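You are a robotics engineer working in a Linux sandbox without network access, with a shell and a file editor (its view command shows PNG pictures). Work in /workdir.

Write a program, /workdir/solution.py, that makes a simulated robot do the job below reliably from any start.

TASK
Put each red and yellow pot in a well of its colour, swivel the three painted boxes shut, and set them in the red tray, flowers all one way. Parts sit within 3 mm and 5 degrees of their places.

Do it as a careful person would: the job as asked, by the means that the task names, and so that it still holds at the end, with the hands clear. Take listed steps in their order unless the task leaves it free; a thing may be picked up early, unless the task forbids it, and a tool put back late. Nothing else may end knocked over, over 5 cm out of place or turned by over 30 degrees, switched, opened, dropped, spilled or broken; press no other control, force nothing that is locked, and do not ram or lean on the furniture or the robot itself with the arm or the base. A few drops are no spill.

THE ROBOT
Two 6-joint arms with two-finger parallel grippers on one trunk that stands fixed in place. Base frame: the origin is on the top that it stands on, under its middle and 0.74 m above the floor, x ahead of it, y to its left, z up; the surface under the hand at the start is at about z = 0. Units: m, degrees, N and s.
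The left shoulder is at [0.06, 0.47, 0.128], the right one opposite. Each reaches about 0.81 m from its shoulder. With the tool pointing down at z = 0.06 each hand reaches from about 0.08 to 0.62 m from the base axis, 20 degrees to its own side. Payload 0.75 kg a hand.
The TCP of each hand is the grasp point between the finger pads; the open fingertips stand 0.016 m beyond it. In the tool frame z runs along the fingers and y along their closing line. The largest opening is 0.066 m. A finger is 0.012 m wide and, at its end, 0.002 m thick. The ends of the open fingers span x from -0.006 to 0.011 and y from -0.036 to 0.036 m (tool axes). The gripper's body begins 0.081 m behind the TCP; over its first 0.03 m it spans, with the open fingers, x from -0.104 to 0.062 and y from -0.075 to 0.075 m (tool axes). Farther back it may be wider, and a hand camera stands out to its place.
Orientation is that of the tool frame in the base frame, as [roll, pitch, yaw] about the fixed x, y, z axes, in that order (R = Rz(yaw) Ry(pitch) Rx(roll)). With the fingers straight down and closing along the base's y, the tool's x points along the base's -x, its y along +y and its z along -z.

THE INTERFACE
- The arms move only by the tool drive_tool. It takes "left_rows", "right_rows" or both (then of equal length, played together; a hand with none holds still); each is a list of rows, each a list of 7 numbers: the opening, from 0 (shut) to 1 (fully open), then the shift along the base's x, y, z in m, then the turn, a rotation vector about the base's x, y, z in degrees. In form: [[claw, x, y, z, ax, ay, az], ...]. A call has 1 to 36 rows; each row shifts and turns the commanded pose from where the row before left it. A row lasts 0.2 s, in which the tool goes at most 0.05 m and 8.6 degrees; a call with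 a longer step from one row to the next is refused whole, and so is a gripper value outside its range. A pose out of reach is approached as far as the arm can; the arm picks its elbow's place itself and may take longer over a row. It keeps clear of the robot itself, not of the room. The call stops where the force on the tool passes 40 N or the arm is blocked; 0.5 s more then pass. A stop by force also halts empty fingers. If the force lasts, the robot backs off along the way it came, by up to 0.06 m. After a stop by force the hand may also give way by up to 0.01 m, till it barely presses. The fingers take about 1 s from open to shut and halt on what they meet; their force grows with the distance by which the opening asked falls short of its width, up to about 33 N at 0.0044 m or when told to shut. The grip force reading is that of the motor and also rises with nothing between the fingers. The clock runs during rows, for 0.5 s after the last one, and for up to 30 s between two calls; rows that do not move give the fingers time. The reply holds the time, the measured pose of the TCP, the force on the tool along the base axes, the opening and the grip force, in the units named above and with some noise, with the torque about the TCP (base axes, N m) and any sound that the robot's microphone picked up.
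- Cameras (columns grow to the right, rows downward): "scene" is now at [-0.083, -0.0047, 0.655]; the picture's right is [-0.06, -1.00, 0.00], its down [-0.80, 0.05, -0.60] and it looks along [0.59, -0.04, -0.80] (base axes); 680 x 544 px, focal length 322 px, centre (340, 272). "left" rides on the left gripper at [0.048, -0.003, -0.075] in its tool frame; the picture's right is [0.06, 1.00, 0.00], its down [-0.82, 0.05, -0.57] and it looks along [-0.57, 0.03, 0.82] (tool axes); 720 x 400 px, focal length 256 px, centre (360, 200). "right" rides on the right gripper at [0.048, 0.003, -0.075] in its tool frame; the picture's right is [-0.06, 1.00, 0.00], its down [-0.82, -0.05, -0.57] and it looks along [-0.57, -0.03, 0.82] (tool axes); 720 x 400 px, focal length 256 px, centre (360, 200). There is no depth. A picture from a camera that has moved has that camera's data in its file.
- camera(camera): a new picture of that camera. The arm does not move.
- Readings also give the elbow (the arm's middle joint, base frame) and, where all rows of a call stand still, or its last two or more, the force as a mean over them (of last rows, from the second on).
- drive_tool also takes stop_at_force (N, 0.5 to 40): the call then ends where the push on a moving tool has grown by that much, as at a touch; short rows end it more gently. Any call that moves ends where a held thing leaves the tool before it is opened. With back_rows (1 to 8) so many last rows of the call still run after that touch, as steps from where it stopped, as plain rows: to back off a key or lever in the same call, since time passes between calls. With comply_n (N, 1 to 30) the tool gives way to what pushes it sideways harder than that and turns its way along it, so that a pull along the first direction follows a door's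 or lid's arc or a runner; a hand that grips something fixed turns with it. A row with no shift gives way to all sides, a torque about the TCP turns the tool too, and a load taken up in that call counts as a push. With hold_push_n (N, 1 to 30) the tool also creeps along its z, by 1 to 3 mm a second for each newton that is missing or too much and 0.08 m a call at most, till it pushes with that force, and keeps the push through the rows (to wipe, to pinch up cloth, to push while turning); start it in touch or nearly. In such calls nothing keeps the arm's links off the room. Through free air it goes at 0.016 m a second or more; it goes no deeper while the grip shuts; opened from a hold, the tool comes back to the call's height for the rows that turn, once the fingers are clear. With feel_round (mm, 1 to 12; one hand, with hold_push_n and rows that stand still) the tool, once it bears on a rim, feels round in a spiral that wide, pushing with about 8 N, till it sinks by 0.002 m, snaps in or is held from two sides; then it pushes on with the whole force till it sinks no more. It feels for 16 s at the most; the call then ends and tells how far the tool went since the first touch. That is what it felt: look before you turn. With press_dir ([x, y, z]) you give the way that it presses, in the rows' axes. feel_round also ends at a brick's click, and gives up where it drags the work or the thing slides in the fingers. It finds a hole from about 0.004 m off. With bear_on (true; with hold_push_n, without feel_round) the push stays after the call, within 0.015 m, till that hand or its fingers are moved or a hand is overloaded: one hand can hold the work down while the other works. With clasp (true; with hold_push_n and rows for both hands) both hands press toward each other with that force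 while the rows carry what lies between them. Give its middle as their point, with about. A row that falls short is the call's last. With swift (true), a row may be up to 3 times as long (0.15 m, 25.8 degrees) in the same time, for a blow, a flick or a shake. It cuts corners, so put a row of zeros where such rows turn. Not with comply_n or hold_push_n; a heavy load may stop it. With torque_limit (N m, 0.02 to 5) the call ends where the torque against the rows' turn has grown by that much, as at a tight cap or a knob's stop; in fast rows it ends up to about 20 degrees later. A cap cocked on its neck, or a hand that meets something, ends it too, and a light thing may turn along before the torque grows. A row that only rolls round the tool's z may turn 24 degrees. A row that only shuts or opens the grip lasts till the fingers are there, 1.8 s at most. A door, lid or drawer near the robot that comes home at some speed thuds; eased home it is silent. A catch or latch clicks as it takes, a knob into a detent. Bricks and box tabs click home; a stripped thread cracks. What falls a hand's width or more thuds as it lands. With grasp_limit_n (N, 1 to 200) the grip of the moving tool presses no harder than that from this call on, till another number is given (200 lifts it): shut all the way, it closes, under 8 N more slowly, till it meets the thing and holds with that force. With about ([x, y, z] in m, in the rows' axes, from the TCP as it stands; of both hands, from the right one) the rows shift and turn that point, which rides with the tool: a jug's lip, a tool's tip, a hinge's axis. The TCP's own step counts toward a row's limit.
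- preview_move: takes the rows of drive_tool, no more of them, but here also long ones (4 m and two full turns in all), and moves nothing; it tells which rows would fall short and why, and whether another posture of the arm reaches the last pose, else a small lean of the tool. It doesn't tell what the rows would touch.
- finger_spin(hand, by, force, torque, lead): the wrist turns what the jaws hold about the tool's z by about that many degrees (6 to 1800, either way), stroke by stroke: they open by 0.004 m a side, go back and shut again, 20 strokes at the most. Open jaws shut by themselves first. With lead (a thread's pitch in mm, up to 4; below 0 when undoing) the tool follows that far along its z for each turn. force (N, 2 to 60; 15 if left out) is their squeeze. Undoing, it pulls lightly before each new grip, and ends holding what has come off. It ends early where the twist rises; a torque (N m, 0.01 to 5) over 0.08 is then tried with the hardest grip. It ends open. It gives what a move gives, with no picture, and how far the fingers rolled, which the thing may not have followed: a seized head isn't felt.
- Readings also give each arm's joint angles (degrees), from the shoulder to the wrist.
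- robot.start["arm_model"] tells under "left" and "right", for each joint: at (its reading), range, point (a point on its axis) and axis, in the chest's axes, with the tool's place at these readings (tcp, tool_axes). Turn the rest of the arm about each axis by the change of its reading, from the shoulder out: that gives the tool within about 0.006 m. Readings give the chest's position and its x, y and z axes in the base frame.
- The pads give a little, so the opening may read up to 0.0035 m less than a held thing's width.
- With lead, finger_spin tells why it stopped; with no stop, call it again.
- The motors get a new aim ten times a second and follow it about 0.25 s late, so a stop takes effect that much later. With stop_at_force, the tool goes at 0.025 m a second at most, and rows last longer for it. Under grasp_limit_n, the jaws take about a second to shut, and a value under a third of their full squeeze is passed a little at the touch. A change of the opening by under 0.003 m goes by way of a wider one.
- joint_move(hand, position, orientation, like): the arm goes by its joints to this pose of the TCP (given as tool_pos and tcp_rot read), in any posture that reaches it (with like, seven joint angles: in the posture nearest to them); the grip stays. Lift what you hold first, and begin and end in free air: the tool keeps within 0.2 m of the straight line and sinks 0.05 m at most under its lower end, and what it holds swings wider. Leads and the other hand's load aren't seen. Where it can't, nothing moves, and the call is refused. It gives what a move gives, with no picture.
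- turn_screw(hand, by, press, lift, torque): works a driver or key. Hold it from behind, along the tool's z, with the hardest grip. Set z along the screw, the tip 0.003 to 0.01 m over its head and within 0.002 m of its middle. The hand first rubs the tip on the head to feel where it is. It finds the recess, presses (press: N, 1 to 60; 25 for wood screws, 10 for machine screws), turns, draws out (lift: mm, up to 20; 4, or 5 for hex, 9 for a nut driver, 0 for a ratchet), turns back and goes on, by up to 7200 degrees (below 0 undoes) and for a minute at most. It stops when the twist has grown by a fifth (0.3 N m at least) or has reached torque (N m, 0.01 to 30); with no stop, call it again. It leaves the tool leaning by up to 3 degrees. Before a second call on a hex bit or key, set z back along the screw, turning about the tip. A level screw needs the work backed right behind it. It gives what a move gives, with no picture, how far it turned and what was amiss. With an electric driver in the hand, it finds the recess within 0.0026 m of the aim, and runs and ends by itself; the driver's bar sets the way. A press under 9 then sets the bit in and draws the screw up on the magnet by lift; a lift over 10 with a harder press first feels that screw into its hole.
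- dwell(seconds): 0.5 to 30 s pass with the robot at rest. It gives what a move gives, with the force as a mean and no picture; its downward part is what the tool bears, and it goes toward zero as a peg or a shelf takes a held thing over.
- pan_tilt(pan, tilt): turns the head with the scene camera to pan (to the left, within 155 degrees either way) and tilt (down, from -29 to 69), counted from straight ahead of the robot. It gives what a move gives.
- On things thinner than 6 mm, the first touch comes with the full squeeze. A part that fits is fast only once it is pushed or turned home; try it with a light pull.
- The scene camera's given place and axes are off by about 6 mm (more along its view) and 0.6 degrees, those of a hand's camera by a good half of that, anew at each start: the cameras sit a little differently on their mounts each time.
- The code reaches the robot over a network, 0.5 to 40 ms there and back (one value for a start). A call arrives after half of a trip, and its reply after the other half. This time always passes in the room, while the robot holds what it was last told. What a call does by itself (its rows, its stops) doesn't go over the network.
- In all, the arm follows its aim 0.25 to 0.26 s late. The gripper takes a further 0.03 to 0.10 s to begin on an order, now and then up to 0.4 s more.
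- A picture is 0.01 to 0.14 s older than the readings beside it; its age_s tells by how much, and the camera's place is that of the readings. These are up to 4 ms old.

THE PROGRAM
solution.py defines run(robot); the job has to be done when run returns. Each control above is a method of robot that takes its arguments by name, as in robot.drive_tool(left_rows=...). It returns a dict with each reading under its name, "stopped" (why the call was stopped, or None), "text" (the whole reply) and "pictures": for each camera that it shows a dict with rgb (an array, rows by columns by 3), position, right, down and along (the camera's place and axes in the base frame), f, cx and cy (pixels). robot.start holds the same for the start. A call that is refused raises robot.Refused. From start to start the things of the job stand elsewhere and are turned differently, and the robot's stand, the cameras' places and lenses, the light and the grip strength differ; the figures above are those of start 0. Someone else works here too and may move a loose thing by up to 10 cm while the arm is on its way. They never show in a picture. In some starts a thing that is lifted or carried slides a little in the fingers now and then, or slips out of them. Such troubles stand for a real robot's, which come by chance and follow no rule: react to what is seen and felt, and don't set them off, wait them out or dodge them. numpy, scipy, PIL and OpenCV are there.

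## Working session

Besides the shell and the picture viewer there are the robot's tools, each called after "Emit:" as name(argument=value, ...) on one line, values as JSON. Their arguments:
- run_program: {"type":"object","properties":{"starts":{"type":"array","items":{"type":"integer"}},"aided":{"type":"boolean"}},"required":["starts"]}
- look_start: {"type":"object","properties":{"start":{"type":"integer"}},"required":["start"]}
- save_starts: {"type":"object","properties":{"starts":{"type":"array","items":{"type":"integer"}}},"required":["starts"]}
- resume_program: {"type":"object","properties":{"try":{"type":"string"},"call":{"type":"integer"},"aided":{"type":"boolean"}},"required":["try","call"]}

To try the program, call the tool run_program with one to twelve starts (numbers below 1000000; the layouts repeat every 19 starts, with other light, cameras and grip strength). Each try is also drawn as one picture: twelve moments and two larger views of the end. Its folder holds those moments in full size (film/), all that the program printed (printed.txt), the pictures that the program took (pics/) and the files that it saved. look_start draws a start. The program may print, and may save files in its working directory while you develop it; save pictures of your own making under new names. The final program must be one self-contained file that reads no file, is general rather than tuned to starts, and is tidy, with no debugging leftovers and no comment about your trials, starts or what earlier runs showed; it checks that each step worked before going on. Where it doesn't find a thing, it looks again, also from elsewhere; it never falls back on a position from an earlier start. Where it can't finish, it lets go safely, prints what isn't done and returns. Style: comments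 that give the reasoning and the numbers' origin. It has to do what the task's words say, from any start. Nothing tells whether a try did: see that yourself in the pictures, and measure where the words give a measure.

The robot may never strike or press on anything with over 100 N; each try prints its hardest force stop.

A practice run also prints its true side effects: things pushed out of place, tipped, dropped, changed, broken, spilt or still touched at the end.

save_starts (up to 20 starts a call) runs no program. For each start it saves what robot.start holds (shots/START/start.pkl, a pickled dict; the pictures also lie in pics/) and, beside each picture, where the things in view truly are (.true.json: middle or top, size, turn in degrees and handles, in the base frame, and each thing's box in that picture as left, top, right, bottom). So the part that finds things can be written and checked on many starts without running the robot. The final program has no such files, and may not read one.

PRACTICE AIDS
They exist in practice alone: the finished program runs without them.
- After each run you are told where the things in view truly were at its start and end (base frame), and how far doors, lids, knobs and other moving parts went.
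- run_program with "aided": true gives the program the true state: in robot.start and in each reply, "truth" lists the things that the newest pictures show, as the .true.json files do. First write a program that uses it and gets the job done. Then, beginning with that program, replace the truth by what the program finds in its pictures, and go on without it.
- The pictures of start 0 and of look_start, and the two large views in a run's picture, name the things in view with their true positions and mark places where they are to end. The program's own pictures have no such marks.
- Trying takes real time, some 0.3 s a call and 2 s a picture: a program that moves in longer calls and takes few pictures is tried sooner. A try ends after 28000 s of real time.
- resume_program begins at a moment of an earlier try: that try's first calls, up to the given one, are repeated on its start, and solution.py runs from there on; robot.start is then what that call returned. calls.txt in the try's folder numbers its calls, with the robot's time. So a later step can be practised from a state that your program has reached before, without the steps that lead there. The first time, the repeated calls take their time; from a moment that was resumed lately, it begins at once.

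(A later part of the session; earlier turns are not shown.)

```bash
cd /workdir/dev; cat work.py
```

```text
# ---- The steps ----

CARRY = POCKET_FLOOR + LID_TOP + 0.013      # a load travels just high enough to clear any part of the job


class Hands:
    """The single steps, each guided and checked by the hand's camera."""

    def __init__(self, robot):
        self.robot, self.table = robot, Table()
        self.arms = [Arm(robot, "left"), Arm(robot, "right")]
        self.planner = Planner(self.table, self.arms)
        self.origin = None      # where the thing in hand was taken from
        self.bound_for = None   # the arm that travelled last, and its goal

    def travel(self, arm, goal):
        """Up, round and down to a pose, with 16 mm of room beside the hand and 12 mm below it.
        A load goes no higher than it must, so that it cannot fall far."""
        self.bound_for = arm, goal
        start, points, blocks = arm.pose(), arm.points(), self.table.blocks()
        levels, best = np.arange(0.0, 0.26, 0.007), None
        # If the straight way is barred, the hand draws in toward its shoulder, swings out round the head's pole,
        # or stands plumb on the way.
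        plumb = [(tip, attitude(heading(R))) for tip, R in (start, goal)]
        bows = np.array([(0.0, 0.0), (0.0, -0.06), (0.0, -0.12), (0.2 * arm.sign, 0.0), (0.45 * arm.sign, 0.0)])
        for stops, bow in itertools.product(([start, goal], [start, *plumb, goal]), bows):
            way = [start]
            for a, b in zip(stops, stops[1:]):
                way += arm.line(a, b, 0.025 if arm.load else 0.045, bow * (a[0] is not b[0]))
            tips, turns = np.array([p for p, _ in way]), np.array([R for _, R in way])
            outside = points @ turns.transpose(0, 2, 1)
            floor = (0.013 if arm.load else CARRY) - outside[..., 2].min(1)
            if not arm.load:
                floor = np.maximum(floor, tips[:, 2])
            tries = tips[:, None] * [1, 1, 0] + (floor[:, None] + levels)[..., None] * UP
            room = np.minimum(self.table.room(tries[:, :, None] + outside[:, None] + 0.004 * UP, blocks).min(2), 0.016)
            room[arm.stretch(tries, turns[:, None]) > STRETCH - 0.003] = -1.0
            need = floor + levels[(room - 0.02 * levels).argmax(1)]
            need[[0, -1]] = np.maximum(need[[0, -1]], tips[[0, -1], 2])
            # Each height is reached a row early and kept a row longer, by steps of 20 mm at most.
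            apart = np.abs(np.arange(len(way))[:, None] - np.arange(len(way)))
            tips[:, 2] = (need - 0.02 * np.maximum(apart - (1 if arm.load else 0), 0)).max(1)
            least = room.max(1).min()
            if arm.angles(zip(tips, turns)) is not None:
                merit = least - 0.03 * tips[:, 2].mean() - np.abs(bow) @ [0.005, 0.02]
                if best is None or merit > best[0]:
                    best = merit, least, list(zip(tips, turns))
                if least >= 0.016 and tips[:, 2].max() < max(start[0][2], goal[0][2]) + 0.08:
                    break
        if best is None or best[1] < min(0.0, room[0].max()):       # out of a tight place, no tighter will do
            raise Trouble("there is no free way for the %s hand" % arm.side)
        way = best[2]
        log("travel", arm.side, goal[0] * 1000, "yaw %.0f room %.3f" % (np.degrees(heading(goal[1])), best[1]), "z", np.array([p[2] for p, _ in way[::2]]) * 1000)  # DEV
        up = arm.line(start, way[0], 0.015) if way[0][0][2] > start[0][2] + 0.001 else []
        down = arm.line(way[-1], goal, 0.02) if way[-1][0][2] > goal[0][2] + 0.001 else []
        arm.drive(up + way[1:] + down)

    def park(self, arm):
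        """Above the arm's own base, where it hides nothing from the scene camera."""
        if not arm.parked:
            arm.claw = FULL_OPENING
            goal = np.r_[arm.chain.shoulder[:2] + [0.2, 0.0], 0.25], attitude(0.0)
            try:
                self.travel(arm, goal)
            except Trouble:
                tip, R = arm.pose()
                arm.drive(arm.line((tip, R), (arm.chain.shoulder * 0.15 + tip * 0.85 + 0.1 * UP, R), 0.015))
                arm.go(goal, 0.03)
            arm.parked = True

    def choose(self, arm, view, known, guesses, level=None, again=False):
        """The thing as the hand's camera shows it, near one of the guesses. known is the table's record of it,
        by which the boxes round it are blanked out."""
        labels, first = view.label.copy(), guesses[0]
        for box in self.table.boxes:
            if box is not known:
                in_tray = box.pocket is not None and known is self.table.tray
                (box.following(known, first) if in_tray else box).hide_in(view, 5)
        seen = arm.measure(view, guesses, not first.on_tray if level is None else level, again)
        view.label = labels
        if seen is None:
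            raise Trouble("the %s is not where it was" % known.name)
        return seen

    def sight(self, arm, thing, known, view=None):
        """Another look at a thing that this hand has just seen. A few edges will do, since a load may hide the rest."""
        view = view or arm.see()
        guesses = [thing] + [guess for _, guess in likely(view, thing, 0.008, 0.06, 1)]
        return self.choose(arm, view, known, guesses, again=True)

    def first_sight(self, arm, known, view=None):
        """Searches as far round as the errors of both cameras can put the thing: 28 mm once the arm is calibrated.
        The plan's room holds only if the thing still stands about where the survey put it."""
        view = view or arm.see()
        if known is self.table.tray:
            known.taken = [box.pocket for box in self.table.boxes if box.pocket is not None]
        rated = likely(view, known, 0.028 if arm.calibrated else 0.052, 0.2, 4)
        guesses = [guess.facing(view) for rating, guess in rated if rating > rated[0][0] - 0.1] + [known]
        seen = self.choose(arm, view, known, guesses + self.table.guises(guesses[0]))
        log("offset", (seen.at - known.at) * 1000, np.round(np.degrees(wrap(seen.yaw - known.yaw))))  # DEV
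        if not known.round and abs(np.sin(seen.yaw - known.yaw)) > 0.2:
            raise Trouble("the %s has been turned" % known.name)
        return arm.register(view, seen, known)

    def take(self, move):
        """Look at the thing from above, come down round it with two more looks, grip it and check the grip."""
        arm, known, grip = move.arm, move.thing, move.grip
        arm.claw = grip.opening
        # Which way a lying pot's mouth points shows only to a camera that looks along the table.
        self.travel(arm, raised(grip.pose(known, 0.3 if known.round and known.quarters == 1 else None), HOVER))
        if known.round:
            self.table.spotted = [pot for pot in self.table.spotted if pot.apart(known) > 0.025]
        seen = self.first_sight(arm, known)
        if not known.round:
            self.note_lid(known, seen)
        elif seen.quarters != known.quarters or (seen.quarters == 1 and np.cos(seen.yaw - known.yaw) < 0.8):
            self.table.note(known, seen)
            raise Trouble("the %s does not stand as expected" % known.name)
        elif seen.quarters != 1:
            seen.yaw, seen.turn = known.yaw, seen.turn @ rz(known.yaw - seen.yaw)
        top = max(block[4] for block in seen.blocks()) - seen.at[2]
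        for rise in (top + 0.0125 - grip.point[2], 0.0):        # first with the fingertips 9 mm above it
            arm.go(raised(grip.pose(seen), rise), 0.015)
            seen = self.sight(arm, seen, known)
            arm.trim(raised(grip.pose(seen), rise), 0.0015 if rise else 0.002)
        tip, R = arm.pose()
        miss = R.T @ (grip.pose(seen)[0] - tip)
        if np.abs(miss).max() > 0.0045:
            raise Trouble("the %s hand did not get round the %s" % (arm.side, known.name))
        arm.jaws(0.0)
        # The jaws centre the thing, and square a box to themselves.
        turned, at = R.T @ seen.turn, R.T @ (seen.at - tip)
        if not known.round:
            square = np.cross(turned[:, 1] * np.sign(turned[1, 1]), [0.0, 1.0, 0.0])
            turned = turn(square) @ turned
            at = R.T @ (seen.at + seen.turn @ grip.point - tip) - turned @ grip.point
        at[1] = -(turned @ grip.point)[1]
        arm.load, arm.hold = known.moved(seen.at, seen.yaw, seen.lid), (turned, at)
        arm.load.pocket, arm.load.on_tray, self.origin = None, False, seen
        log("gripped", known.name, arm.opening, miss * 1000, at * 1000)  # DEV
        if not arm.holding():
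            arm.load = None
            raise Trouble("the %s hand has no proper hold of the %s" % (arm.side, known.name))
        (self.table.pots if known.round else self.table.boxes).remove(known)
        if known.round:
            self.table.note(known, None)
        else:
            self.table.unseen.append(known)
            known.seated = False

    def note_lid(self, known, seen):
        """A plan made for a shut box is void if the close look shows its lid ajar or its flower at the other end."""
        if known.shut and seen.lid > 1.5 * SHUT:
            known.shut = False
            raise Trouble("a lid has come ajar")
        if np.cos(seen.yaw - known.yaw) < 0:
            raise Trouble("a box stands the other way round")

    @staticmethod
    def pose_for(arm, target):
        """The hand's pose that brings its load to stand like the target. A pot needs only to be about upright."""
        R = rz(target.yaw) @ arm.hold[0].T
        if target.round:
            lean = np.arctan2(R[:2, 2] @ rz(heading(R))[:2, 0], -R[2, 2])
            R = attitude(heading(R), lean)
            return target.at + target.middle - R @ (arm.hold[1] + arm.hold[0] @ arm.load.middle), R
        return target.at - R @ arm.hold[1], R

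    def let_go(self, arm):
        """Open just wide enough, and rise clear of the thing."""
        load, arm.load = arm.load, None
        arm.jaws(load.width + 0.007)
        arm.go(raised(arm.pose(), 0.03), 0.01, free=False)

    def lower(self, arm, target, press=0.001):
        """Straight down with the wrist as it is; returns how far above the target the load has stopped."""
        tip = self.pose_for(arm, target)[0]
        arm.go((tip - press * UP, arm.pose()[1]), 0.006, free=False)
        log("lowered", (arm.pose()[0] - tip) * 1000)  # DEV
        return arm.pose()[0][2] - tip[2]

    def set_down(self, arm, target):
        """Put the load on the table, if the hand's camera shows the place to be still free."""
        self.travel(arm, raised(self.pose_for(arm, target), 0.025))
        view = arm.see()
        middle = target.skin().mean(0)
        around = view.labels(view.project(target.world((middle + 1.15 * (target.skin() - middle)) * [1, 1, 0])))
        if among(around, (WOOD, WHITE, RED, YELLOW)).mean() > 0.3:
            raise Trouble("the place for the %s is no longer free" % target.name)
        arm.go(raised(self.pose_for(arm, target), 0.008), 0.015)
        if self.lower(arm, target) > 0.006:
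            raise Trouble("the %s came down on something" % target.name)
        self.record(arm, target)
        self.let_go(arm)

    def record(self, arm, place):
        """Enter the load in the table where it is about to be left, so that the hand keeps clear of it."""
        left = arm.load.moved(place.at, place.yaw)
        left.confirmed = False
        if left.round:
            self.table.pots.append(left)
        else:
            self.table.unseen = [box for box in self.table.unseen if box.filled is not left.filled]
            self.table.boxes.append(left)
        return left

    def approach(self, move, rise, back=0.0):
        """Bring the load high over its place in the anchor, and as much of the way back toward the camera's side
        as there is room for. Returns the anchor as seen from there."""
        arm = move.arm
        tip, R = raised(self.pose_for(arm, move.target), rise)
        for share in (1.0, 0.5, 0.0):
            goal = tip - share * back * rz(heading(R))[:, 0], R
            room = self.table.room(goal[0] + arm.points() @ R.T, self.table.blocks()).min()
            if room > 0.01 and arm.solve(goal) is not None:
                break
        self.travel(arm, goal)
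        return self.first_sight(arm, move.anchor)

    def line_up(self, move, anchor, hover, tolerance):
        """Bring the load to hover(its place) and correct that by one more look. Returns the anchor and the place."""
        move.arm.go(hover(move.target.following(move.anchor, anchor)), 0.012)
        anchor = self.sight(move.arm, anchor, move.anchor)
        target = move.target.following(move.anchor, anchor)
        move.arm.trim(hover(target), tolerance)
        return anchor, target

    def carry_aside(self, move):
        self.take(move)
        self.set_down(move.arm, move.target)

    def turn_up(self, move):
        """Give a pot a quarter turn toward upright: the hand takes it leaning one way and lets go leaning the other."""
        arm, target = move.arm, move.target
        self.take(move)
        R = attitude(target.yaw + move.grip.yaw, move.grip.release)
        tip = target.at + target.middle - R @ (arm.hold[1] + arm.hold[0] @ arm.load.middle)
        self.travel(arm, (tip + 0.015 * UP, R))
        arm.go((tip + 0.001 * UP, R), 0.006, free=False)
        arm.see()  # DEV
        self.table.pots.append(target)
        self.table.mishaps.append(target.at)
        self.let_go(arm)
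        arm.see()  # DEV

    def fill(self, move):
        """Put a pot in its well, which leaves it 2.3 mm all round but has no room for the fingers to open:
        they stop 2 mm above the box, and the pot slides down the rest."""
        arm, known = move.arm, move.anchor
        self.take(move)
        known.checked = False
        box = self.approach(move, 0.035)
        box, target = self.line_up(move, box, lambda place: raised(self.pose_for(arm, place), 0.01), 0.001)
        if self.lower(arm, target) > 0.006:
            raise Trouble("the %s did not enter its well" % target.name)
        if arm.pose()[0][2] < box.at[2] + BOX_TOP + 0.0005:
            arm.go(raised(arm.pose(), 0.003))
        arm.load = None
        arm.jaws(target.width + 0.006)
        if arm.opening < target.width + 0.004:      # the tips brace in the well and would lift the box
            arm.jaws(target.width - 0.008)
        arm.go(raised(arm.pose(), 0.02), 0.01)
        arm.claw = FULL_OPENING
        arm.go(raised(arm.pose(), 0.02))
        view = arm.see()
        box = self.sight(arm, box, known, view)
        known.filled[target.colour] = known.checked = self.holds_pot(arm, view, box, target.colour)
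        if not known.checked:
            raise Trouble("the %s is not seen to stand in its well" % target.name)

    @staticmethod
    def holds_pot(arm, view, box, colour):
        """Whether a pot's mouth shows in the well, level and at the height of a pot on the well's floor."""
        place = box.well(colour, WELL_FLOOR)
        pot = arm.measure(view, [Pot(place, colour, in_well=True)], level=False)
        if pot: log("in well", (pot.at + pot.turn[:, 2] * POT_H - place - POT_H * UP) * 1000, np.degrees(np.arccos(pot.turn[2, 2])))  # DEV
        if pot is None:
            return False
        # A pot that has caught on the well's edge leans by over 14 degrees, or its mouth is over 6 mm too high.
        return pot.turn[2, 2] > 0.97 and np.abs(pot.at + (pot.turn[:, 2] - UP) * POT_H - place).max() < 0.006

    def look_into(self, known, arm, pose):
        """Find out what the wells hold."""
        arm.claw = FULL_OPENING
        self.travel(arm, pose)
        view = arm.see()
        seen = self.first_sight(arm, known, view)
        for colour in WELL_X:
            known.filled[colour] = self.holds_pot(arm, view, seen, colour)
        known.checked = True

    def hunt(self, spot, arm, pose):
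        """Look for missing pots round a spot. The nearest box, if it shows, sets the picture right."""
        table = self.table
        arm.claw = FULL_OPENING
        self.travel(arm, pose)
        view = arm.see()
        nearest = min(table.boxes, key=lambda box: gap_to(box.blocks(), spot))
        try:
            seen = self.first_sight(arm, nearest, view)
        except Trouble:
            seen = nearest
        for thing in table.things():
            (seen if thing is nearest else thing).hide_in(view, 3 if thing is nearest else 8)
        near = table.allowed & (np.linalg.norm(CELLS - spot, axis=2) < 0.12)
        table.searched |= near & swept(view)
        for colour in (colour for colour in WELL_X if table.missing(colour) > 0):
            for blob in find_pots(view, near, colour)[:2]:
                pot = arm.measure(view, [blob] + table.guises(blob), level=True)
                log("  blob", blob.at * 1000, "%.2f %.2f" % (blob.rating, blob.share), pot)  # DEV
                if pot:
                    table.spotted.append(Pot(pot.at * [1, 1, 0] + nearest.at - seen.at, colour))
                    break

    def shut(self, known, arm, yaw, lean):
        """Push the lid round with the closed fingers, look, and push again until it is shut."""
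        def look_from_above():
            arm.claw = FULL_OPENING
            self.travel(arm, (known.at + 0.085 * UP - 0.008 * rz(yaw)[:, 0], attitude(yaw, lean)))
            return arm.see()

        view = look_from_above()
        seen = self.first_sight(arm, known, view)
        for colour in WELL_X if known.lid > 1.9 else (): log("  wells", self.holds_pot(arm, view, seen, colour))  # DEV
        for _ in range(5):
            known.at[:2], known.yaw, known.lid = seen.at[:2], seen.yaw, seen.lid
            if seen.lid < SHUT:
                known.shut = True
                return
            choice = self.planner.push(arm, known)
            if choice is None:
                raise Trouble("the lid has no room to turn")
            yaw, lean = choice[2:]
            self.travel(arm, raised(push_path(seen, yaw, lean)[0], 0.04))
            seen = self.sight(arm, seen, known)
            path = push_path(seen, yaw, lean)
            arm.jaws(0.0)
            arm.go(path[0], 0.012)
            if np.linalg.norm(arm.pose()[0] - path[0][0]) > 0.007:
                raise Trouble("the fingers did not get down beside the lid")
            back = path[-1][0] + 0.008 * rz(seen.yaw)[:, 1], path[-1][1]
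            away = arm.line(path[-1], back, 0.008) + arm.line(back, raised(back, 0.03), 0.015)
            arm.drive(path[1:] + [path[-1]] * 2 + away, free=False)
            known.lid = 0.0
            view = look_from_above()
            # Box and lid have both turned by unknown amounts; an open lid is credited with its larger area.
            rated = [(rating + 0.1 * min(lid, 1.2), guess) for lid in np.radians([0, 8, 18, 35, 55, 80, 105, 130])
                     for rating, guess in likely(view, seen.moved(seen.at, seen.yaw - 0.2, lid), 0.032, 0.36, 3)]
            guesses = [guess.facing(view) for _, guess in sorted(rated, key=lambda pair: -pair[0])[:8]]
            seen = self.choose(arm, view, known, guesses)
        raise Trouble("the lid does not stay shut")

    def seat(self, move):
        """Set a box in its pocket. That leaves it 1.3 mm all round, little more than the joints stray. So it dips in
        gently first; if it meets the rim, it is lifted and lined up anew, as sliding it would drag the tray along."""
        arm, depth = move.arm, TRAY_TOP - POCKET_FLOOR
        self.take(move)
        for box in self.table.boxes:
            box.confirmed = False

        def hover(aside, place):
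            """From here a dip of 4 mm brings the box to the rim, so far aside from the middle."""
            tip, R = self.pose_for(arm, place.moved(place.world(aside)))
            return tip + depth * UP - 0.004 * arm.slope(), R

        # The picture ends about under the camera, and 50 mm farther ahead for each radian of lean.
        # The hand stands back until the tray's near end is 12 mm inside it.
        ahead = move.grip.point[0] * np.cos(move.grip.yaw) + 0.05 * move.grip.lean
        tray = self.approach(move, CARRY, max(0.026 + ahead, 0.0))
        # After two misses the camera's error is to blame, and the aim is shifted in turn.
        for aside in 0.001 * np.array([[0, 0, 0], [0, 0, 0], [1, 0, 0], [-1, 0, 0], [0, 1, 0], [0, -1, 0]]):
            tray, target = self.line_up(move, tray, functools.partial(hover, aside), 0.0005)
            rim = self.pose_for(arm, target)[0][2] + depth
            arm.dip(rim - 0.006)
            log("dipped", (arm.pose()[0] - self.pose_for(arm, target)[0]) @ rz(target.yaw) * 1000)  # DEV
            if arm.pose()[0][2] < rim - 0.001 and self.lower(arm, target, 0.002) < 0.004:
                break
            log("ON RIM")  # DEV
            arm.see()  # DEV
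            arm.go(raised(self.pose_for(arm, target), depth + 0.014), 0.008, free=False)
        else:
            raise Trouble("the box does not enter its pocket")
        self.table.relate(self.record(arm, move.target))
        self.let_go(arm)

    def look_over(self, arm, pose):
        """Measure the tray and the lids in it in one picture. A seated box lies level and in the middle of
        its pocket; one that rests on the rim is 12 mm higher along some side. Glare widens a lid by a pixel
        or so, which makes it seem up to 5 mm nearer; the limit lies midway between the two."""
        arm.claw = FULL_OPENING
        self.travel(arm, pose)
        view = arm.see()
        tray, top = self.first_sight(arm, self.table.tray, view), rectangle(BOX_HALF, LID_TOP)
        boxes = [box for box in self.table.boxes if box.pocket is not None]
        for box in boxes:
            box.confirmed, box.seated = True, False
            expected = box.following(self.table.tray, tray)
            expected.lid, expected.yaw_spread = 0.0, 0.012      # the pocket allows 1.5 degrees either way
            seen = self.choose(arm, view, box, [expected], level=False)
            miss = (top @ seen.turn.T + seen.at - tray.at) @ tray.turn - tray.local(expected.world(top))
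            log("seat check", miss[:, 2] * 1000, miss.mean(0) * 1000, "share %.2f lid %.1f" % (seen.share, np.degrees(seen.lid)))  # DEV
            box.shut = seen.lid < 1.5 * SHUT
            lift = (miss[:, 2] + np.roll(miss[:, 2], 1)).max() / 2
            box.seated = box.shut and lift < 0.0085 and np.linalg.norm(miss.mean(0)[:2]) < 0.005
        if not all(box.seated for box in boxes):
            raise Trouble("a box is not seen to lie shut and flat in its pocket")

    def put_back(self, arm):
        """After trouble: set the load down where it came from, or else on the nearest free place."""
        for attempt in range(4):
            if not arm.load:
                return
            places = [] if self.origin.on_tray else [self.origin.moved(self.origin.at * [1, 1, 0])]
            places += [place for _, place in self.planner.free_places(arm.load, [arm], self.origin.at)]
            places = [place for place in places if arm.solve(raised(self.pose_for(arm, place), CARRY)) is not None]
            try:
                self.set_down(arm, places[min(3 * attempt, len(places) - 1)])
            except (Trouble, IndexError) as trouble:
                print("while setting down:", trouble)
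        if arm.load:
            self.lower(arm, arm.load.moved(arm.pose()[0] * [1, 1, 0]))
            self.let_go(arm)
```

```bash
cd /workdir/dev; cat job.py; cat l.sh s.sh t_seats.py
```

```text
# ---- The job ----

HEAD_POSES = [dict(pan=pan, tilt=tilt) for pan, tilt in ((0, 55), (12, 60), (-12, 60), (0, 48))]
PATIENCE = 30           # rounds in a row without progress; a search, a hand-over and a retry take half as many
HUNTS = 8               # close looks for a missing pot, before the pots in sight get their turn


class Job(Hands):
    """Surveys the table, does the next step, and so on: pots first, then the lids, then the tray."""

    def __init__(self, robot):
        super().__init__(robot)
        self.hunts, self.looks = 0, 0       # close looks and turns of the head that were in vain
        self.uncovered = []                 # where boxes were put that have been lifted off their hiding places

    def draw_back(self):
        for arm in self.arms:
            self.put_back(arm)
            if arm.setbacks >= 4:       # with no progress between them, a wrong fit may have spoilt its calibration
                arm.forget()
            self.park(arm)
        self.origin = None

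    def survey(self):
        picture = self.robot.camera(camera="scene")["pictures"]["scene"]
        view = View(picture)
        self.table.survey(view)
        dev_survey(view, self.table, picture)  # DEV

    def calibrate(self, arm):
        """Looks at the nearest box or the tray, with the wrist turned different ways, teach the arm's errors."""
        thing = min(self.table.boxes + [self.table.tray], key=lambda thing: abs(arm.polar(thing.at)[1] - 0.35))
        bearing, radius = arm.polar(thing.at)
        tip = thing.at + 0.075 * UP - max(radius - 0.53, 0.0) * rz(bearing)[:, 0]
        arm.claw = FULL_OPENING
        for twist in (-0.8, 0.8):
            pose = tip, attitude(bearing + twist)
            if self.planner.merits(arm, [pose], FULL_OPENING, self.table.blocks())[0] > 0:
                self.travel(arm, pose)
                self.first_sight(arm, thing)
        arm.calibrated = True
        log("error", np.degrees(arm.error[:6]), arm.error[6:9] * 1000, np.degrees(arm.error[9:]))  # DEV

    def hunt_step(self):
        """A hidden pot could be knocked over, so it is sought before anything is moved."""
        table = self.table
        if all(table.missing(colour) <= 0 for colour in WELL_X):
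            self.hunts = 0
            return None
        while self.hunts < HUNTS:
            spot = table.hiding_place()
            if spot is None:
                break
            table.searched |= np.linalg.norm(CELLS - spot, axis=2) < 0.02
            look = self.planner.look_at(spot)
            if look:
                self.hunts += 1
                return self.hunt, spot, *look
        return None

    def uncover_step(self):
        """An open lid can hide a whole pot from every side. So each box is carried off once, the one first
        round which the cameras have seen least."""
        table = self.table
        if all(table.missing(colour) <= 0 for colour in WELL_X):
            return None
        unseen = CELLS[table.unswept & ~table.searched]
        for box in sorted(table.boxes, key=lambda box: -(gap_to(box.blocks()[1:], unseen) < 0.02).sum()):
            move = box.clear_of(self.uncovered, 0.04) and self.planner.aside(box, vacate=True)
            if move:
                self.uncovered.append(move.target)
                return self.carry_aside, move
        return None

    def pot_step(self):
        """Right a toppled pot, make room, or fill the well that is easiest to fill."""
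        table, planner = self.table, self.planner
        pots = [pot for pot in table.pots if table.wanted(pot.colour)]
        for pot in (pot for pot in pots if pot.quarters):
            move = best_of(planner.turn_up(arm, pot) for arm in self.arms)
            if move:
                return self.turn_up, move
            move = planner.aside(pot)
            if move:
                return self.carry_aside, move
        pots = [pot for pot in pots if not pot.quarters]
        grips = {(arm, pot): planner.grips(arm, pot) for arm in self.arms for pot in pots}
        empty = {colour: [box for box in table.boxes if not box.filled[colour]] for colour in WELL_X}

        def fills(arm, pot, grips):
            return best_of(planner.into_well(arm, pot, grips, box) for box in empty[pot.colour])

        # A box that leaves the fingers no room beside a pot is moved first, while it is still empty.
        for pot in pots:
            if max((merit for arm in self.arms for merit, _ in grips[arm, pot]), default=-1) < 0.1:
                box = min(table.boxes, key=lambda box: gap_to(box.blocks(), pot.at))
                move = gap_to(box.blocks(), pot.at) < 0.045 and planner.aside(box)
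                if move:
                    return self.carry_aside, move
        moves = []
        for (arm, pot), options in grips.items():
            move = fills(arm, pot, options)
            if move:
                # A pot that only this arm reaches goes first; that spares handing it over later.
                move.merit += 0.5 * (not all(grips[other, pot] for other in self.arms))
                moves.append(move)
        if moves:
            return self.fill, best_of(moves)
        # No arm can both take a pot and reach an empty well: hand the pot over, or else bring a box nearer.
        for pot in sorted(pots, key=lambda pot: abs(pot.at[1])):
            move = planner.aside(pot, lambda arm, place: fills(
                arm, pot, [(1.0, POT_GRIPS[0])] if place is None else planner.grips(arm, place)))
            if move:
                return self.carry_aside, move
        for box in (box for boxes in empty.values() for box in boxes):
            move = pots and planner.aside(box)
            if move and move.target.apart(box) > 0.02:
                return self.carry_aside, move
        return None

    def lid_step(self):
        """Shut the lid with the most room, or carry a box to where its lid has room."""
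        boxes = [box for box in self.table.boxes if not box.shut]
        pushes = [(push, box) for box in boxes for push in (self.planner.push(arm, box) for arm in self.arms) if push]
        if pushes:
            push, box = max(pushes, key=lambda pair: pair[0][0])
            return self.shut, box, *push[1:]
        for box in boxes:
            move = self.planner.aside(box, lambda arm, place: place is None or self.planner.push(arm, place))
            if move:
                return self.carry_aside, move
        return None

    def tray_step(self):
        """Check the tray after each box, seat the next one, or hand it over to the arm that can."""
        planner = self.planner
        unconfirmed = any(box.pocket is not None and not box.confirmed for box in self.table.boxes)
        look = unconfirmed and planner.look_down(self.table.tray, 0.13)     # from there the whole tray is in view
        if look:
            return self.look_over, *look
        boxes = [box for box in self.table.boxes if not box.seated]
        boxes = [box for box in boxes if box.on_tray] or boxes      # one that lies on the tray is in the others' way
        move = best_of(planner.into_pocket(arm, box, planner.grips(arm, box)) for box in boxes for arm in self.arms)

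        def seats(least, arm, place):
            there = place and planner.into_pocket(arm, place, planner.grips(arm, place))
            return place is None or (there and there.merit > least)

        # A move at the end of an arm's reach is the last resort. The new place has to promise clearly more
        # than is asked of it afterwards, or the box would be carried to and fro.
        for least in (0.3, -np.inf):
            if move and move.merit > least:
                return self.seat, move
            for box in boxes:
                aside = planner.aside(box, functools.partial(seats, least + 0.4))
                if aside:
                    return self.carry_aside, aside
        return None

    def undone(self):
        """What is left of the job, as (count, words)."""
        table = self.table
        boxes = table.boxes + table.unseen
        counts = [(table.wanted(colour), COLOUR_NAME[colour] + " pot(s) not in a well") for colour in WELL_X]
        counts += [(3 - sum(box.shut for box in boxes), "lid(s) not shut"),
                   (3 - sum(box.seated for box in table.boxes), "box(es) not in the tray")]
        return [item for item in counts if item[0]]

    def next_step(self):
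        """The step to take now, as (method, its arguments), or None."""
        table = self.table
        if len(table.boxes) < 3 or table.tray is None:
            return None
        for arm in self.arms:
            if not arm.calibrated:
                return self.calibrate, arm
        for box in table.boxes:
            look = not box.checked and self.planner.look_down(box, 0.085)
            if look:
                return self.look_into, box, *look
        if any(table.wanted(colour) for colour in WELL_X):
            return self.hunt_step() or self.pot_step() or self.uncover_step()
        if not all(box.shut for box in table.boxes):
            return self.lid_step()
        return self.tray_step()

    def search_anew(self):
        self.hunts = 0
        self.table.searched[:] = False

    def look_elsewhere(self):
        """Something is not found, or no way to it: turn the head, and look into the wells and corners again."""
        self.looks += 1
        self.robot.pan_tilt(**HEAD_POSES[self.looks % len(HEAD_POSES)])
        self.search_anew()
        if any(self.table.wanted(colour) for colour in WELL_X):
            for box in self.table.boxes:
                box.checked = False
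        log("LOOK ELSEWHERE", self.undone())  # DEV

    def note_setback(self, trouble):
        print("Setback:", trouble)
        log("TROUBLE", trouble, "" if isinstance(trouble, Trouble) else __import__("traceback").format_exc())  # DEV
        if self.bound_for:
            arm = self.bound_for[0]
            arm.setbacks += 1
            self.planner.snags.append(self.bound_for)
            if self.origin and not arm.load:        # what it had taken may now lie anywhere near
                self.table.mishaps.append(arm.pose()[0] * [1, 1, 0])
                self.search_anew()

    def work(self):
        """Round after round, until nothing is left to do or nothing helps."""
        least, idle = np.inf, 0
        self.robot.pan_tilt(**HEAD_POSES[0])
        while idle < PATIENCE + 3:      # the last rounds serve only to let go and draw back
            idle += 1
            try:
                self.draw_back()
                self.survey()
                left = sum(count for count, _ in self.undone())
                if left < least:
                    least, idle, self.looks = left, 0, 0
                    for arm in self.arms:
                        arm.setbacks = 0
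                if idle >= PATIENCE or self.looks >= 2 * len(HEAD_POSES):
                    return
                step = self.next_step()
                if step:
                    dev_step(step)  # DEV
                    step[0](*step[1:])
                elif left:
                    self.look_elsewhere()
                else:
                    return
            except Exception as trouble:    # whatever it was, the next round sets the load down and looks afresh
                self.note_setback(trouble)


def run(robot):
    dev_start(robot)  # DEV
    job = Job(robot)
    job.work()
    undone = ["%d %s" % item for item in job.undone()]
    print("Not done: " + "; ".join(undone) if undone else "Done.")
#!/bin/bash
# l.sh RUN t0 t1 [drive]: the log between two times
awk -v a=$2 -v b=$3 '$1>=a && $1<=b' /workdir/runs/$1/log.txt | ( [ -n "$4" ] && cat || grep -v "  drive" ) | sed -E 's/ +/ /g; s/ z \[.*//' | cut -c1-${W:-200}
#!/bin/bash
# one line per run: steps and troubles
for d in "$@"; do echo "== $d: $(grep -E 'STEP|TROUBLE|ON RIM|LOOK ELSE|SABOTAGE' /workdir/runs/$d/log.txt | sed -E 's/^ *([0-9]+) STEP ([a-z_]+) (left|right)? ?.*/\2/; s/^ *([0-9]+) (TROUBLE|LOOK ELSEWHERE) (.*)/[t\1 \3]/; s/^ *([0-9]+) ON RIM.*/RIM\1/; s/^ *([0-9]+) SABOTAGE.*/DROP\1/' | cut -c1-70 | tr '\n' ' ')"; done
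import glob,re,sys,numpy as np,collections
S=collections.defaultdict(list)
for f in sorted(sum((glob.glob('/workdir/runs/%s_start*/log.txt'%p) for p in sys.argv[1:]),[])):
    T=open(f).read().split('STEP ')
    for t in T:
        m=re.match(r'seat (\w+) box .* merit (\S+) grip x(\S+) z(\S+) yaw (\S+) lean (\S+) open',t)
        if not m: continue
        t=t.split('SURVEY')[0]; x=round(float(m[3])*np.cos(np.radians(float(m[5]))))
        n=[int(k) for k in re.findall(r'tray\S* share \S+ n (\d+)',t)]
        S[x,float(m[6])].append((f[14:27],t.count('ON RIM'),'TROUBLE' in t,n[:2],float(m[2])))
for k in sorted(S):
    v=S[k]; print(k,len(v),'rim %d in %d'%(sum(a[1] for a in v),sum(a[1]>0 for a in v)),'trouble',sum(a[2] for a in v),'n first',sorted(a[3][0] for a in v if a[3])[:6],'n second',sorted(a[3][1] for a in v if len(a[3])>1)[:6],'merit',sorted(a[4] for a in v)[:4])
```

```bash
cd /workdir/runs; ../dev/s.sh 024* | cut -c1-600; cat ../dev/m.py; grep -n "ON RIM" 024_start1038/log.txt
```

```text
== 024_start1026: calibrate calibrate fill fill fill fill fill carry_aside fill shut shut shut seat look_over seat look_over carry_aside seat look_over 
== 024_start1027: calibrate calibrate fill [t43 the yellow pot is not where it was ] fill fill fill fill fill fill shut shut carry_aside shut seat look_over seat look_over carry_aside seat look_over 
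== 024_start1029: calibrate [t15 the box is not where it was ] calibrate calibrate fill hunt fill hunt fill hunt fill fill fill shut shut shut seat look_over seat look_over seat RIM491 look_over [t513 a box is not seen to lie shut and flat in its pocket ] carry_aside seat look_over 
== 024_start1032: calibrate calibrate fill fill fill fill [t167 the left arm cannot reach a pose ] look_into fill fill carry_aside fill shut shut carry_aside shut seat look_over seat RIM526 RIM534 look_over seat look_over 
== 024_start1034: calibrate calibrate hunt carry_aside fill fill fill fill fill fill shut shut shut seat RIM389 RIM398 look_over seat RIM445 look_over carry_aside seat RIM533 RIM541 look_over 
== 024_start1035: calibrate calibrate hunt hunt hunt hunt carry_aside fill fill fill fill fill fill shut shut shut seat look_over seat RIM487 look_over seat RIM541 look_over 
== 024_start1037: calibrate calibrate fill fill fill fill fill carry_aside fill shut shut carry_aside shut seat look_over seat RIM438 look_over seat look_over 
== 024_start1038: calibrate calibrate fill fill fill fill carry_aside fill fill shut shut shut seat RIM430 look_over seat look_over seat RIM536 RIM546 RIM556 RIM565 RIM574 [t577 the tray is not where it was ] look_over seat look_over 
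== 024_start1039: calibrate calibrate fill fill fill fill [t134 the yellow pot is not where it was ] fill fill carry_aside fill shut shut carry_aside shut seat look_over seat look_over seat RIM499 look_over [t520 a box is not seen to lie shut and flat in its pocket ] carry_aside seat look_over 
== 024_start1040: calibrate calibrate fill fill fill fill fill carry_aside fill shut shut shut seat look_over seat look_over seat look_over 
== 024_start1041: calibrate calibrate fill fill fill fill fill fill shut shut carry_aside shut seat look_over seat look_over seat look_over 
== 024_start1042: calibrate calibrate fill fill fill fill [t138 the yellow pot is not where it was ] fill fill fill shut carry_aside shut carry_aside shut seat look_over seat RIM432 look_over seat look_over 
# mosaic of debug pictures: m.py RUNDIR n n [RUNDIR n ...]
import sys,cv2,numpy as np
ims=[]
for n in sys.argv[1:]:
    if '_' in n: d=n; continue
    im=cv2.imread(f'/workdir/runs/{d}/d/{int(n):03d}.jpg')
    if im.shape[0]!=400:
        im=im[130:530]; im=np.hstack([im,np.zeros((400,40,3),np.uint8)])
    ims.append(im)
if len(ims)%2 and len(ims)>1: ims.append(np.zeros_like(ims[0]))
cv2.imwrite('/workdir/v/a.png',ims[0] if len(ims)==1 else np.vstack([np.hstack(ims[i:i+2]) for i in range(0,len(ims),2)]))
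331:  430 ON RIM
421:  536 ON RIM
433:  546 ON RIM
445:  556 ON RIM
457:  565 ON RIM
469:  574 ON RIM
```

```bash
cd /workdir/dev; W=230 ./l.sh 024_start1038 505 580 d
```

```text
 512 drive 32 [1.3 4.9 0.6] [ 0.3 0.3 -0.2 0.4 -0.8 0.1] sag [ 0. 0.3 1. -0.2 -1.2 -0.1]
 512 fit #85 box share 0.96 n 90 [165.7 180.8 -8.8 0.4 0.1 -0.1 -0.2 0.2 0.5 0.4]
 512 offset [ 2.4 -4.5 -0.1] -2.0
 513 drive 3 [-2.1 2.8 -1.1] [-0.1 0.4 -0.7 -0.2 0.2 0.3] sag [ 0.2 0.5 0.9 0.1 -1.9 -0. ]
 513 fit #86 box share 0.93 n 87 [164.5 183.2 -8.9 0.5 0.4 -0.1 -0.2 0.1 0.3 0.3]
 515 drive 1 [ 0.1 -1.5 0.4] [ 0. 0. 0.1 -0.2 0.3 0.4] sag [ 0.2 0.6 0.6 0. -1.8 0.1]
 516 drive 3 [-1. 2. -1.] [-0.1 0.1 -0.4 0.2 0.1 -0.1] sag [ 0.2 0.6 0.7 -0. -1.7 0.2]
 516 fit #87 box share 0.85 n 76 [164.3 183.4 -8.2 -0.2 -0.2 -0.1 -0.3 0.1 0.2 0.2]
 518 gripped box 0.0468 [ 1. 1.4 -1.2] [-13.1 0. 12.8]
 518 travel left [300.8 88.8 66.5] yaw 5 room 0.016
 527 drive 35 [-0.2 -2.3 -0.4] [-0.1 0.2 -0.4 -0.2 1. 0.2] sag [ 0.2 0.7 0.5 0. -1.7 0.2]
 527 fit #88 hold box share 0.76 n 56 [-0.1 0.6 0.8 -0.1 -0.9 -0.4 0.3]
 527 slid
 527 fit #88 tray share 0.83 n 91 [330.3 22.9 4.7 0. 0.5 -0.3 0. 0.3 0.8 0. ]
 527 offset [-1. 0.1 -0.7] 0.0
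 530 drive 4 [-1.1 3. 0.3] [-0. 0.3 -0.5 0.3 -0.2 -0.4] sag [ 0.1 0.8 0.2 -0.1 -0.9 0.4]
 530 fit #89 hold box share 0.92 n 80 [ 0.2 -0.3 -0.9 -0.2 0.9 -0.4 0.4]
 530 fit #89 tray share 0.52 n 12 [331.6 23.5 3.8 0. 0.1 -0. -0. 1.7 3.2 3.1]
 531 drive 1 [ 0.1 1.6 -0.4] [-0. 0.1 -0.2 0.2 -0. -0.4] sag [ 0.1 0.9 0. -0. -1. 0.3]
 532 drive 1 [ 0.4 -0.7 0.1] [-0. 0. -0. 0. 0.2 -0.1] sag [ 0.1 1. -0.1 0.1 -1. 0.1]
 534 drive 1 [-0.5 0.6 -0.1] [-0. 0. -0.1 -0. -0.1 -0.1] sag [ 0.1 1. -0.1 0.1 -0.9 0.1]
 535 drive 1 [ 0.3 -0.4 0.2] [ 0. 0. -0. 0. 0.1 0.1] sag [ 0.1 1. -0.1 0.1 -0.9 0. ]
 536 dip [-0. 0.5 -0.1 0. 0.2 -0. ] 1.2
 536 dipped [-0.3 0.3 12.5]
 536 ON RIM
 536 fit #90 hold box share 0.89 n 66 [-0.2 -0. 0. 0. -0.5 0. 0.3]
 538 drive 3 [-0.4 -1.5 -3.3] [-0.2 -0.6 0.3 0. 0.1 -0.1] sag [ 0.1 1. -0.1 0.1 -0.9 0.1]
 539 drive 1 [-0.7 1.8 0.7] [ 0.1 0.3 -0.3 -0.1 -0.1 0.1] sag [ 0.1 1. -0.1 0.1 -0.9 0.1]
 539 fit #91 hold box share 0.84 n 62 [ 0. 0. -0. 0. -0. -0. 0.3]
 539 fit #91 tray-L share 0.47 n 17 [339.5 23.5 4.8 0. 5.9 -0. -0.1 0.7 8. 0.1]
 541 drive 2 [ 0.1 -1.8 2.8] [-0.2 0.3 0.1 0.1 0.1 0.1] sag [ 0.1 1.1 -0.2 0. -0.9 0.1]
 542 drive 1 [-0. -1.6 2.7] [-0.1 0.3 0.1 -0. 0.1 0.1] sag [ 0.1 1.2 -0.2 0.1 -0.9 0.2]
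 543 drive 1 [ 0.1 -1.6 2.6] [-0.1 0.3 0.1 0. 0.1 -0. ] sag [ 0. 1.3 -0.1 0.1 -0.8 0.2]
 544 drive 1 [ 0.1 -1.6 2.6] [-0.1 0.3 0.1 0. 0.1 0. ] sag [-0. 1.4 -0.1 0.1 -0.8 0.2]
 546 dip [-0. 0.3 -0.3 0.1 0.3 -0. ] 1.5
 546 dipped [-0.2 2.6 18.1]
 546 ON RIM
 546 fit #92 hold box share 0.84 n 62 [-0.1 -0. -0.1 -0. -0.3 0. 0.3]
 548 drive 2 [ 0.1 1.5 -6.5] [ 0.2 -0.7 -0.1 -0.1 0.2 -0.1] sag [-0.1 1.5 -0.1 0.1 -0.8 0.2]
 549 drive 1 [ 0. 2.1 -0.5] [ 0.1 0. -0.2 0.1 -0.2 -0.1] sag [-0.1 1.5 -0.1 0.1 -0.8 0.2]
 549 fit #93 hold box share 0.88 n 66 [-0.2 -0.1 -0.1 0.2 -4. 0.1 0.2]
 549 fit #93 tray-L share 0.53 n 24 [343.5 30.1 4.7 0. 3.7 -0. -0. 0.5 0.6 0.4]
 550 drive 2 [-2.5 -3.8 0.4] [-0.5 -0.3 0.6 -0.1 -0.3 -0.3] sag [-0. 1.5 -0.2 0.1 -0.8 0.1]
 552 drive 1 [-2.7 -2.8 -1. ] [-0.4 -0.1 -0. -0.1 0.3 -0. ] sag [-0.2 1.4 0.1 0.1 -0.9 0. ]
 553 drive 1 [-2.7 -1.3 -0.9] [-0.3 -0.1 -0.1 -0.2 0. -0. ] sag [-0.3 1.4 0. 0. -0.8 0. ]
 554 drive 1 [-0.8 -0.4 0.3] [ 0.1 0. 0. -0.5 -0.1 0.5] sag [-0.4 1.3 0. -0.1 -0.8 0. ]
 556 dip [ 0. 0.1 -0.2 -0.1 0.1 0. ] 1.1
 556 dipped [ 1.2 1.2 15. ]
 556 ON RIM
 556 fit #94 hold box share 0.83 n 63 [-0.4 -0.2 -0.2 0. -7.8 0.1 -0. ]
 557 drive 2 [ 4. 2.9 -3.1] [ 0.5 -0.5 0.2 0.3 -0. -0.6] sag [-0.4 1.3 0. -0.2 -0.8 0.2]
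 558 drive 1 [2.6 2.5 0.1] [ 0.4 0.1 -0.1 0.2 -0.1 -0.4] sag [-0.4 1.3 0. -0.2 -0.8 0.2]
 558 fit #95 hold box share 0.81 n 56 [-0.3 -0.1 -0.2 -0. -7.4 0.1 -0.1]
 558 fit #95 tray-L share 0.65 n 22 [341.4 35.3 4.6 0. -0.9 0. 0. 2.8 1.7 0.4]
 560 drive 2 [3.2 0.3 1.6] [ 0.2 0.3 0.1 0.3 0.3 -0.1] sag [-0.3 1.4 -0. -0.2 -0.9 0.1]
 561 drive 1 [ 2.5 0.5 -0.6] [ 0.1 0. -0. 0.3 0.4 0. ] sag [-0.2 1.5 0. -0.1 -0.8 0. ]
 562 drive 1 [ 0.7 1. -0.1] [ 0. -0. -0. 0.2 -0. -0.1] sag [-0.2 1.5 0. 0. -0.6 0. ]
 563 drive 1 [0.6 1.1 0.4] [ 0.2 0.1 -0.2 -0.2 -0. 0.3] sag [-0.2 1.4 0. 0.1 -0.7 0. ]
 565 dip [ 0. 0.5 -0.4 0.1 0.4 0.1] 1.3
 565 dipped [-1.7 -0.3 14.3]
 565 ON RIM
 565 fit #96 hold box share 0.70 n 47 [-0.4 -0.3 -0.4 0. -8.7 0.2 -0.3]
 566 drive 2 [ 0.8 1.9 -2.1] [ 0.2 -0.2 -0.2 0.1 0. -0.2] sag [-0.1 1.5 -0.1 0. -0.7 0.1]
 568 drive 1 [1. 1. 1.4] [ 0.2 0. 0.1 -0.1 -0.3 -0.4] sag [-0.1 1.5 -0.1 0. -0.7 0.1]
 568 fit #97 hold box share 0.77 n 55 [-0.2 -0.1 -0.2 -0.2 -5.2 0. -0.3]
 568 fit #97 tray share 0.47 n 29 [336.2 39.4 4.5 0. -0.7 0.1 0.1 0.5 0.5 0.2]
 569 drive 2 [ 2.1 -1.1 0.7] [ 0.1 0.1 0.2 -0. 0.3 -0.2] sag [ 0. 1.5 -0. 0. -0.8 -0. ]
 570 drive 1 [ 0.5 0.7 -0.5] [ 0.1 -0.1 0. 0. -0.1 -0.1] sag [ 0. 1.5 0.1 -0. -0.7 -0.1]
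 572 drive 1 [ 0.6 0.7 -0.5] [-0. 0. -0. 0.3 0. -0. ] sag [ 0.1 1.5 0.1 0. -0.7 -0.2]
 573 drive 1 [ 0.5 0.7 -0.5] [-0. 0. -0. 0.3 0. -0. ] sag [ 0.1 1.5 0.1 0.1 -0.7 -0.2]
 574 dip [-0.1 0.6 0. 0.6 0.1 -0.2] 1.4
 574 dipped [-0.1 1.2 13.5]
 574 ON RIM
 574 fit #98 hold box share 0.87 n 46 [-0.1 0.1 0.6 -0.1 -7.6 -0.1 -0.3]
 576 drive 3 [-0.9 1.5 -2.3] [ 0.1 -0.3 -0.1 -0.1 -0.2 0.1] sag [ 0.1 1.5 0.1 0.2 -0.7 -0.2]
 577 drive 1 [-1.4 0.1 0.1] [-0.1 -0. -0.1 -0.2 -0.1 -0.2] sag [ 0.1 1.5 0.1 0.2 -0.7 -0.2]
 577 fit #99 hold box share 0.88 n 43 [-0.5 0. -0.6 0.1 -4.1 0. -0.3]
 577 fit #99 tray share 0.13 n 14 [333.4 42.7 4.1 0. -0.1 0. 0. 0.8 1. 0.9]
 577 TROUBLE the tray is not where it was 
 577 travel left [179.7 180.8 37.9] yaw 171 room 0.016
```

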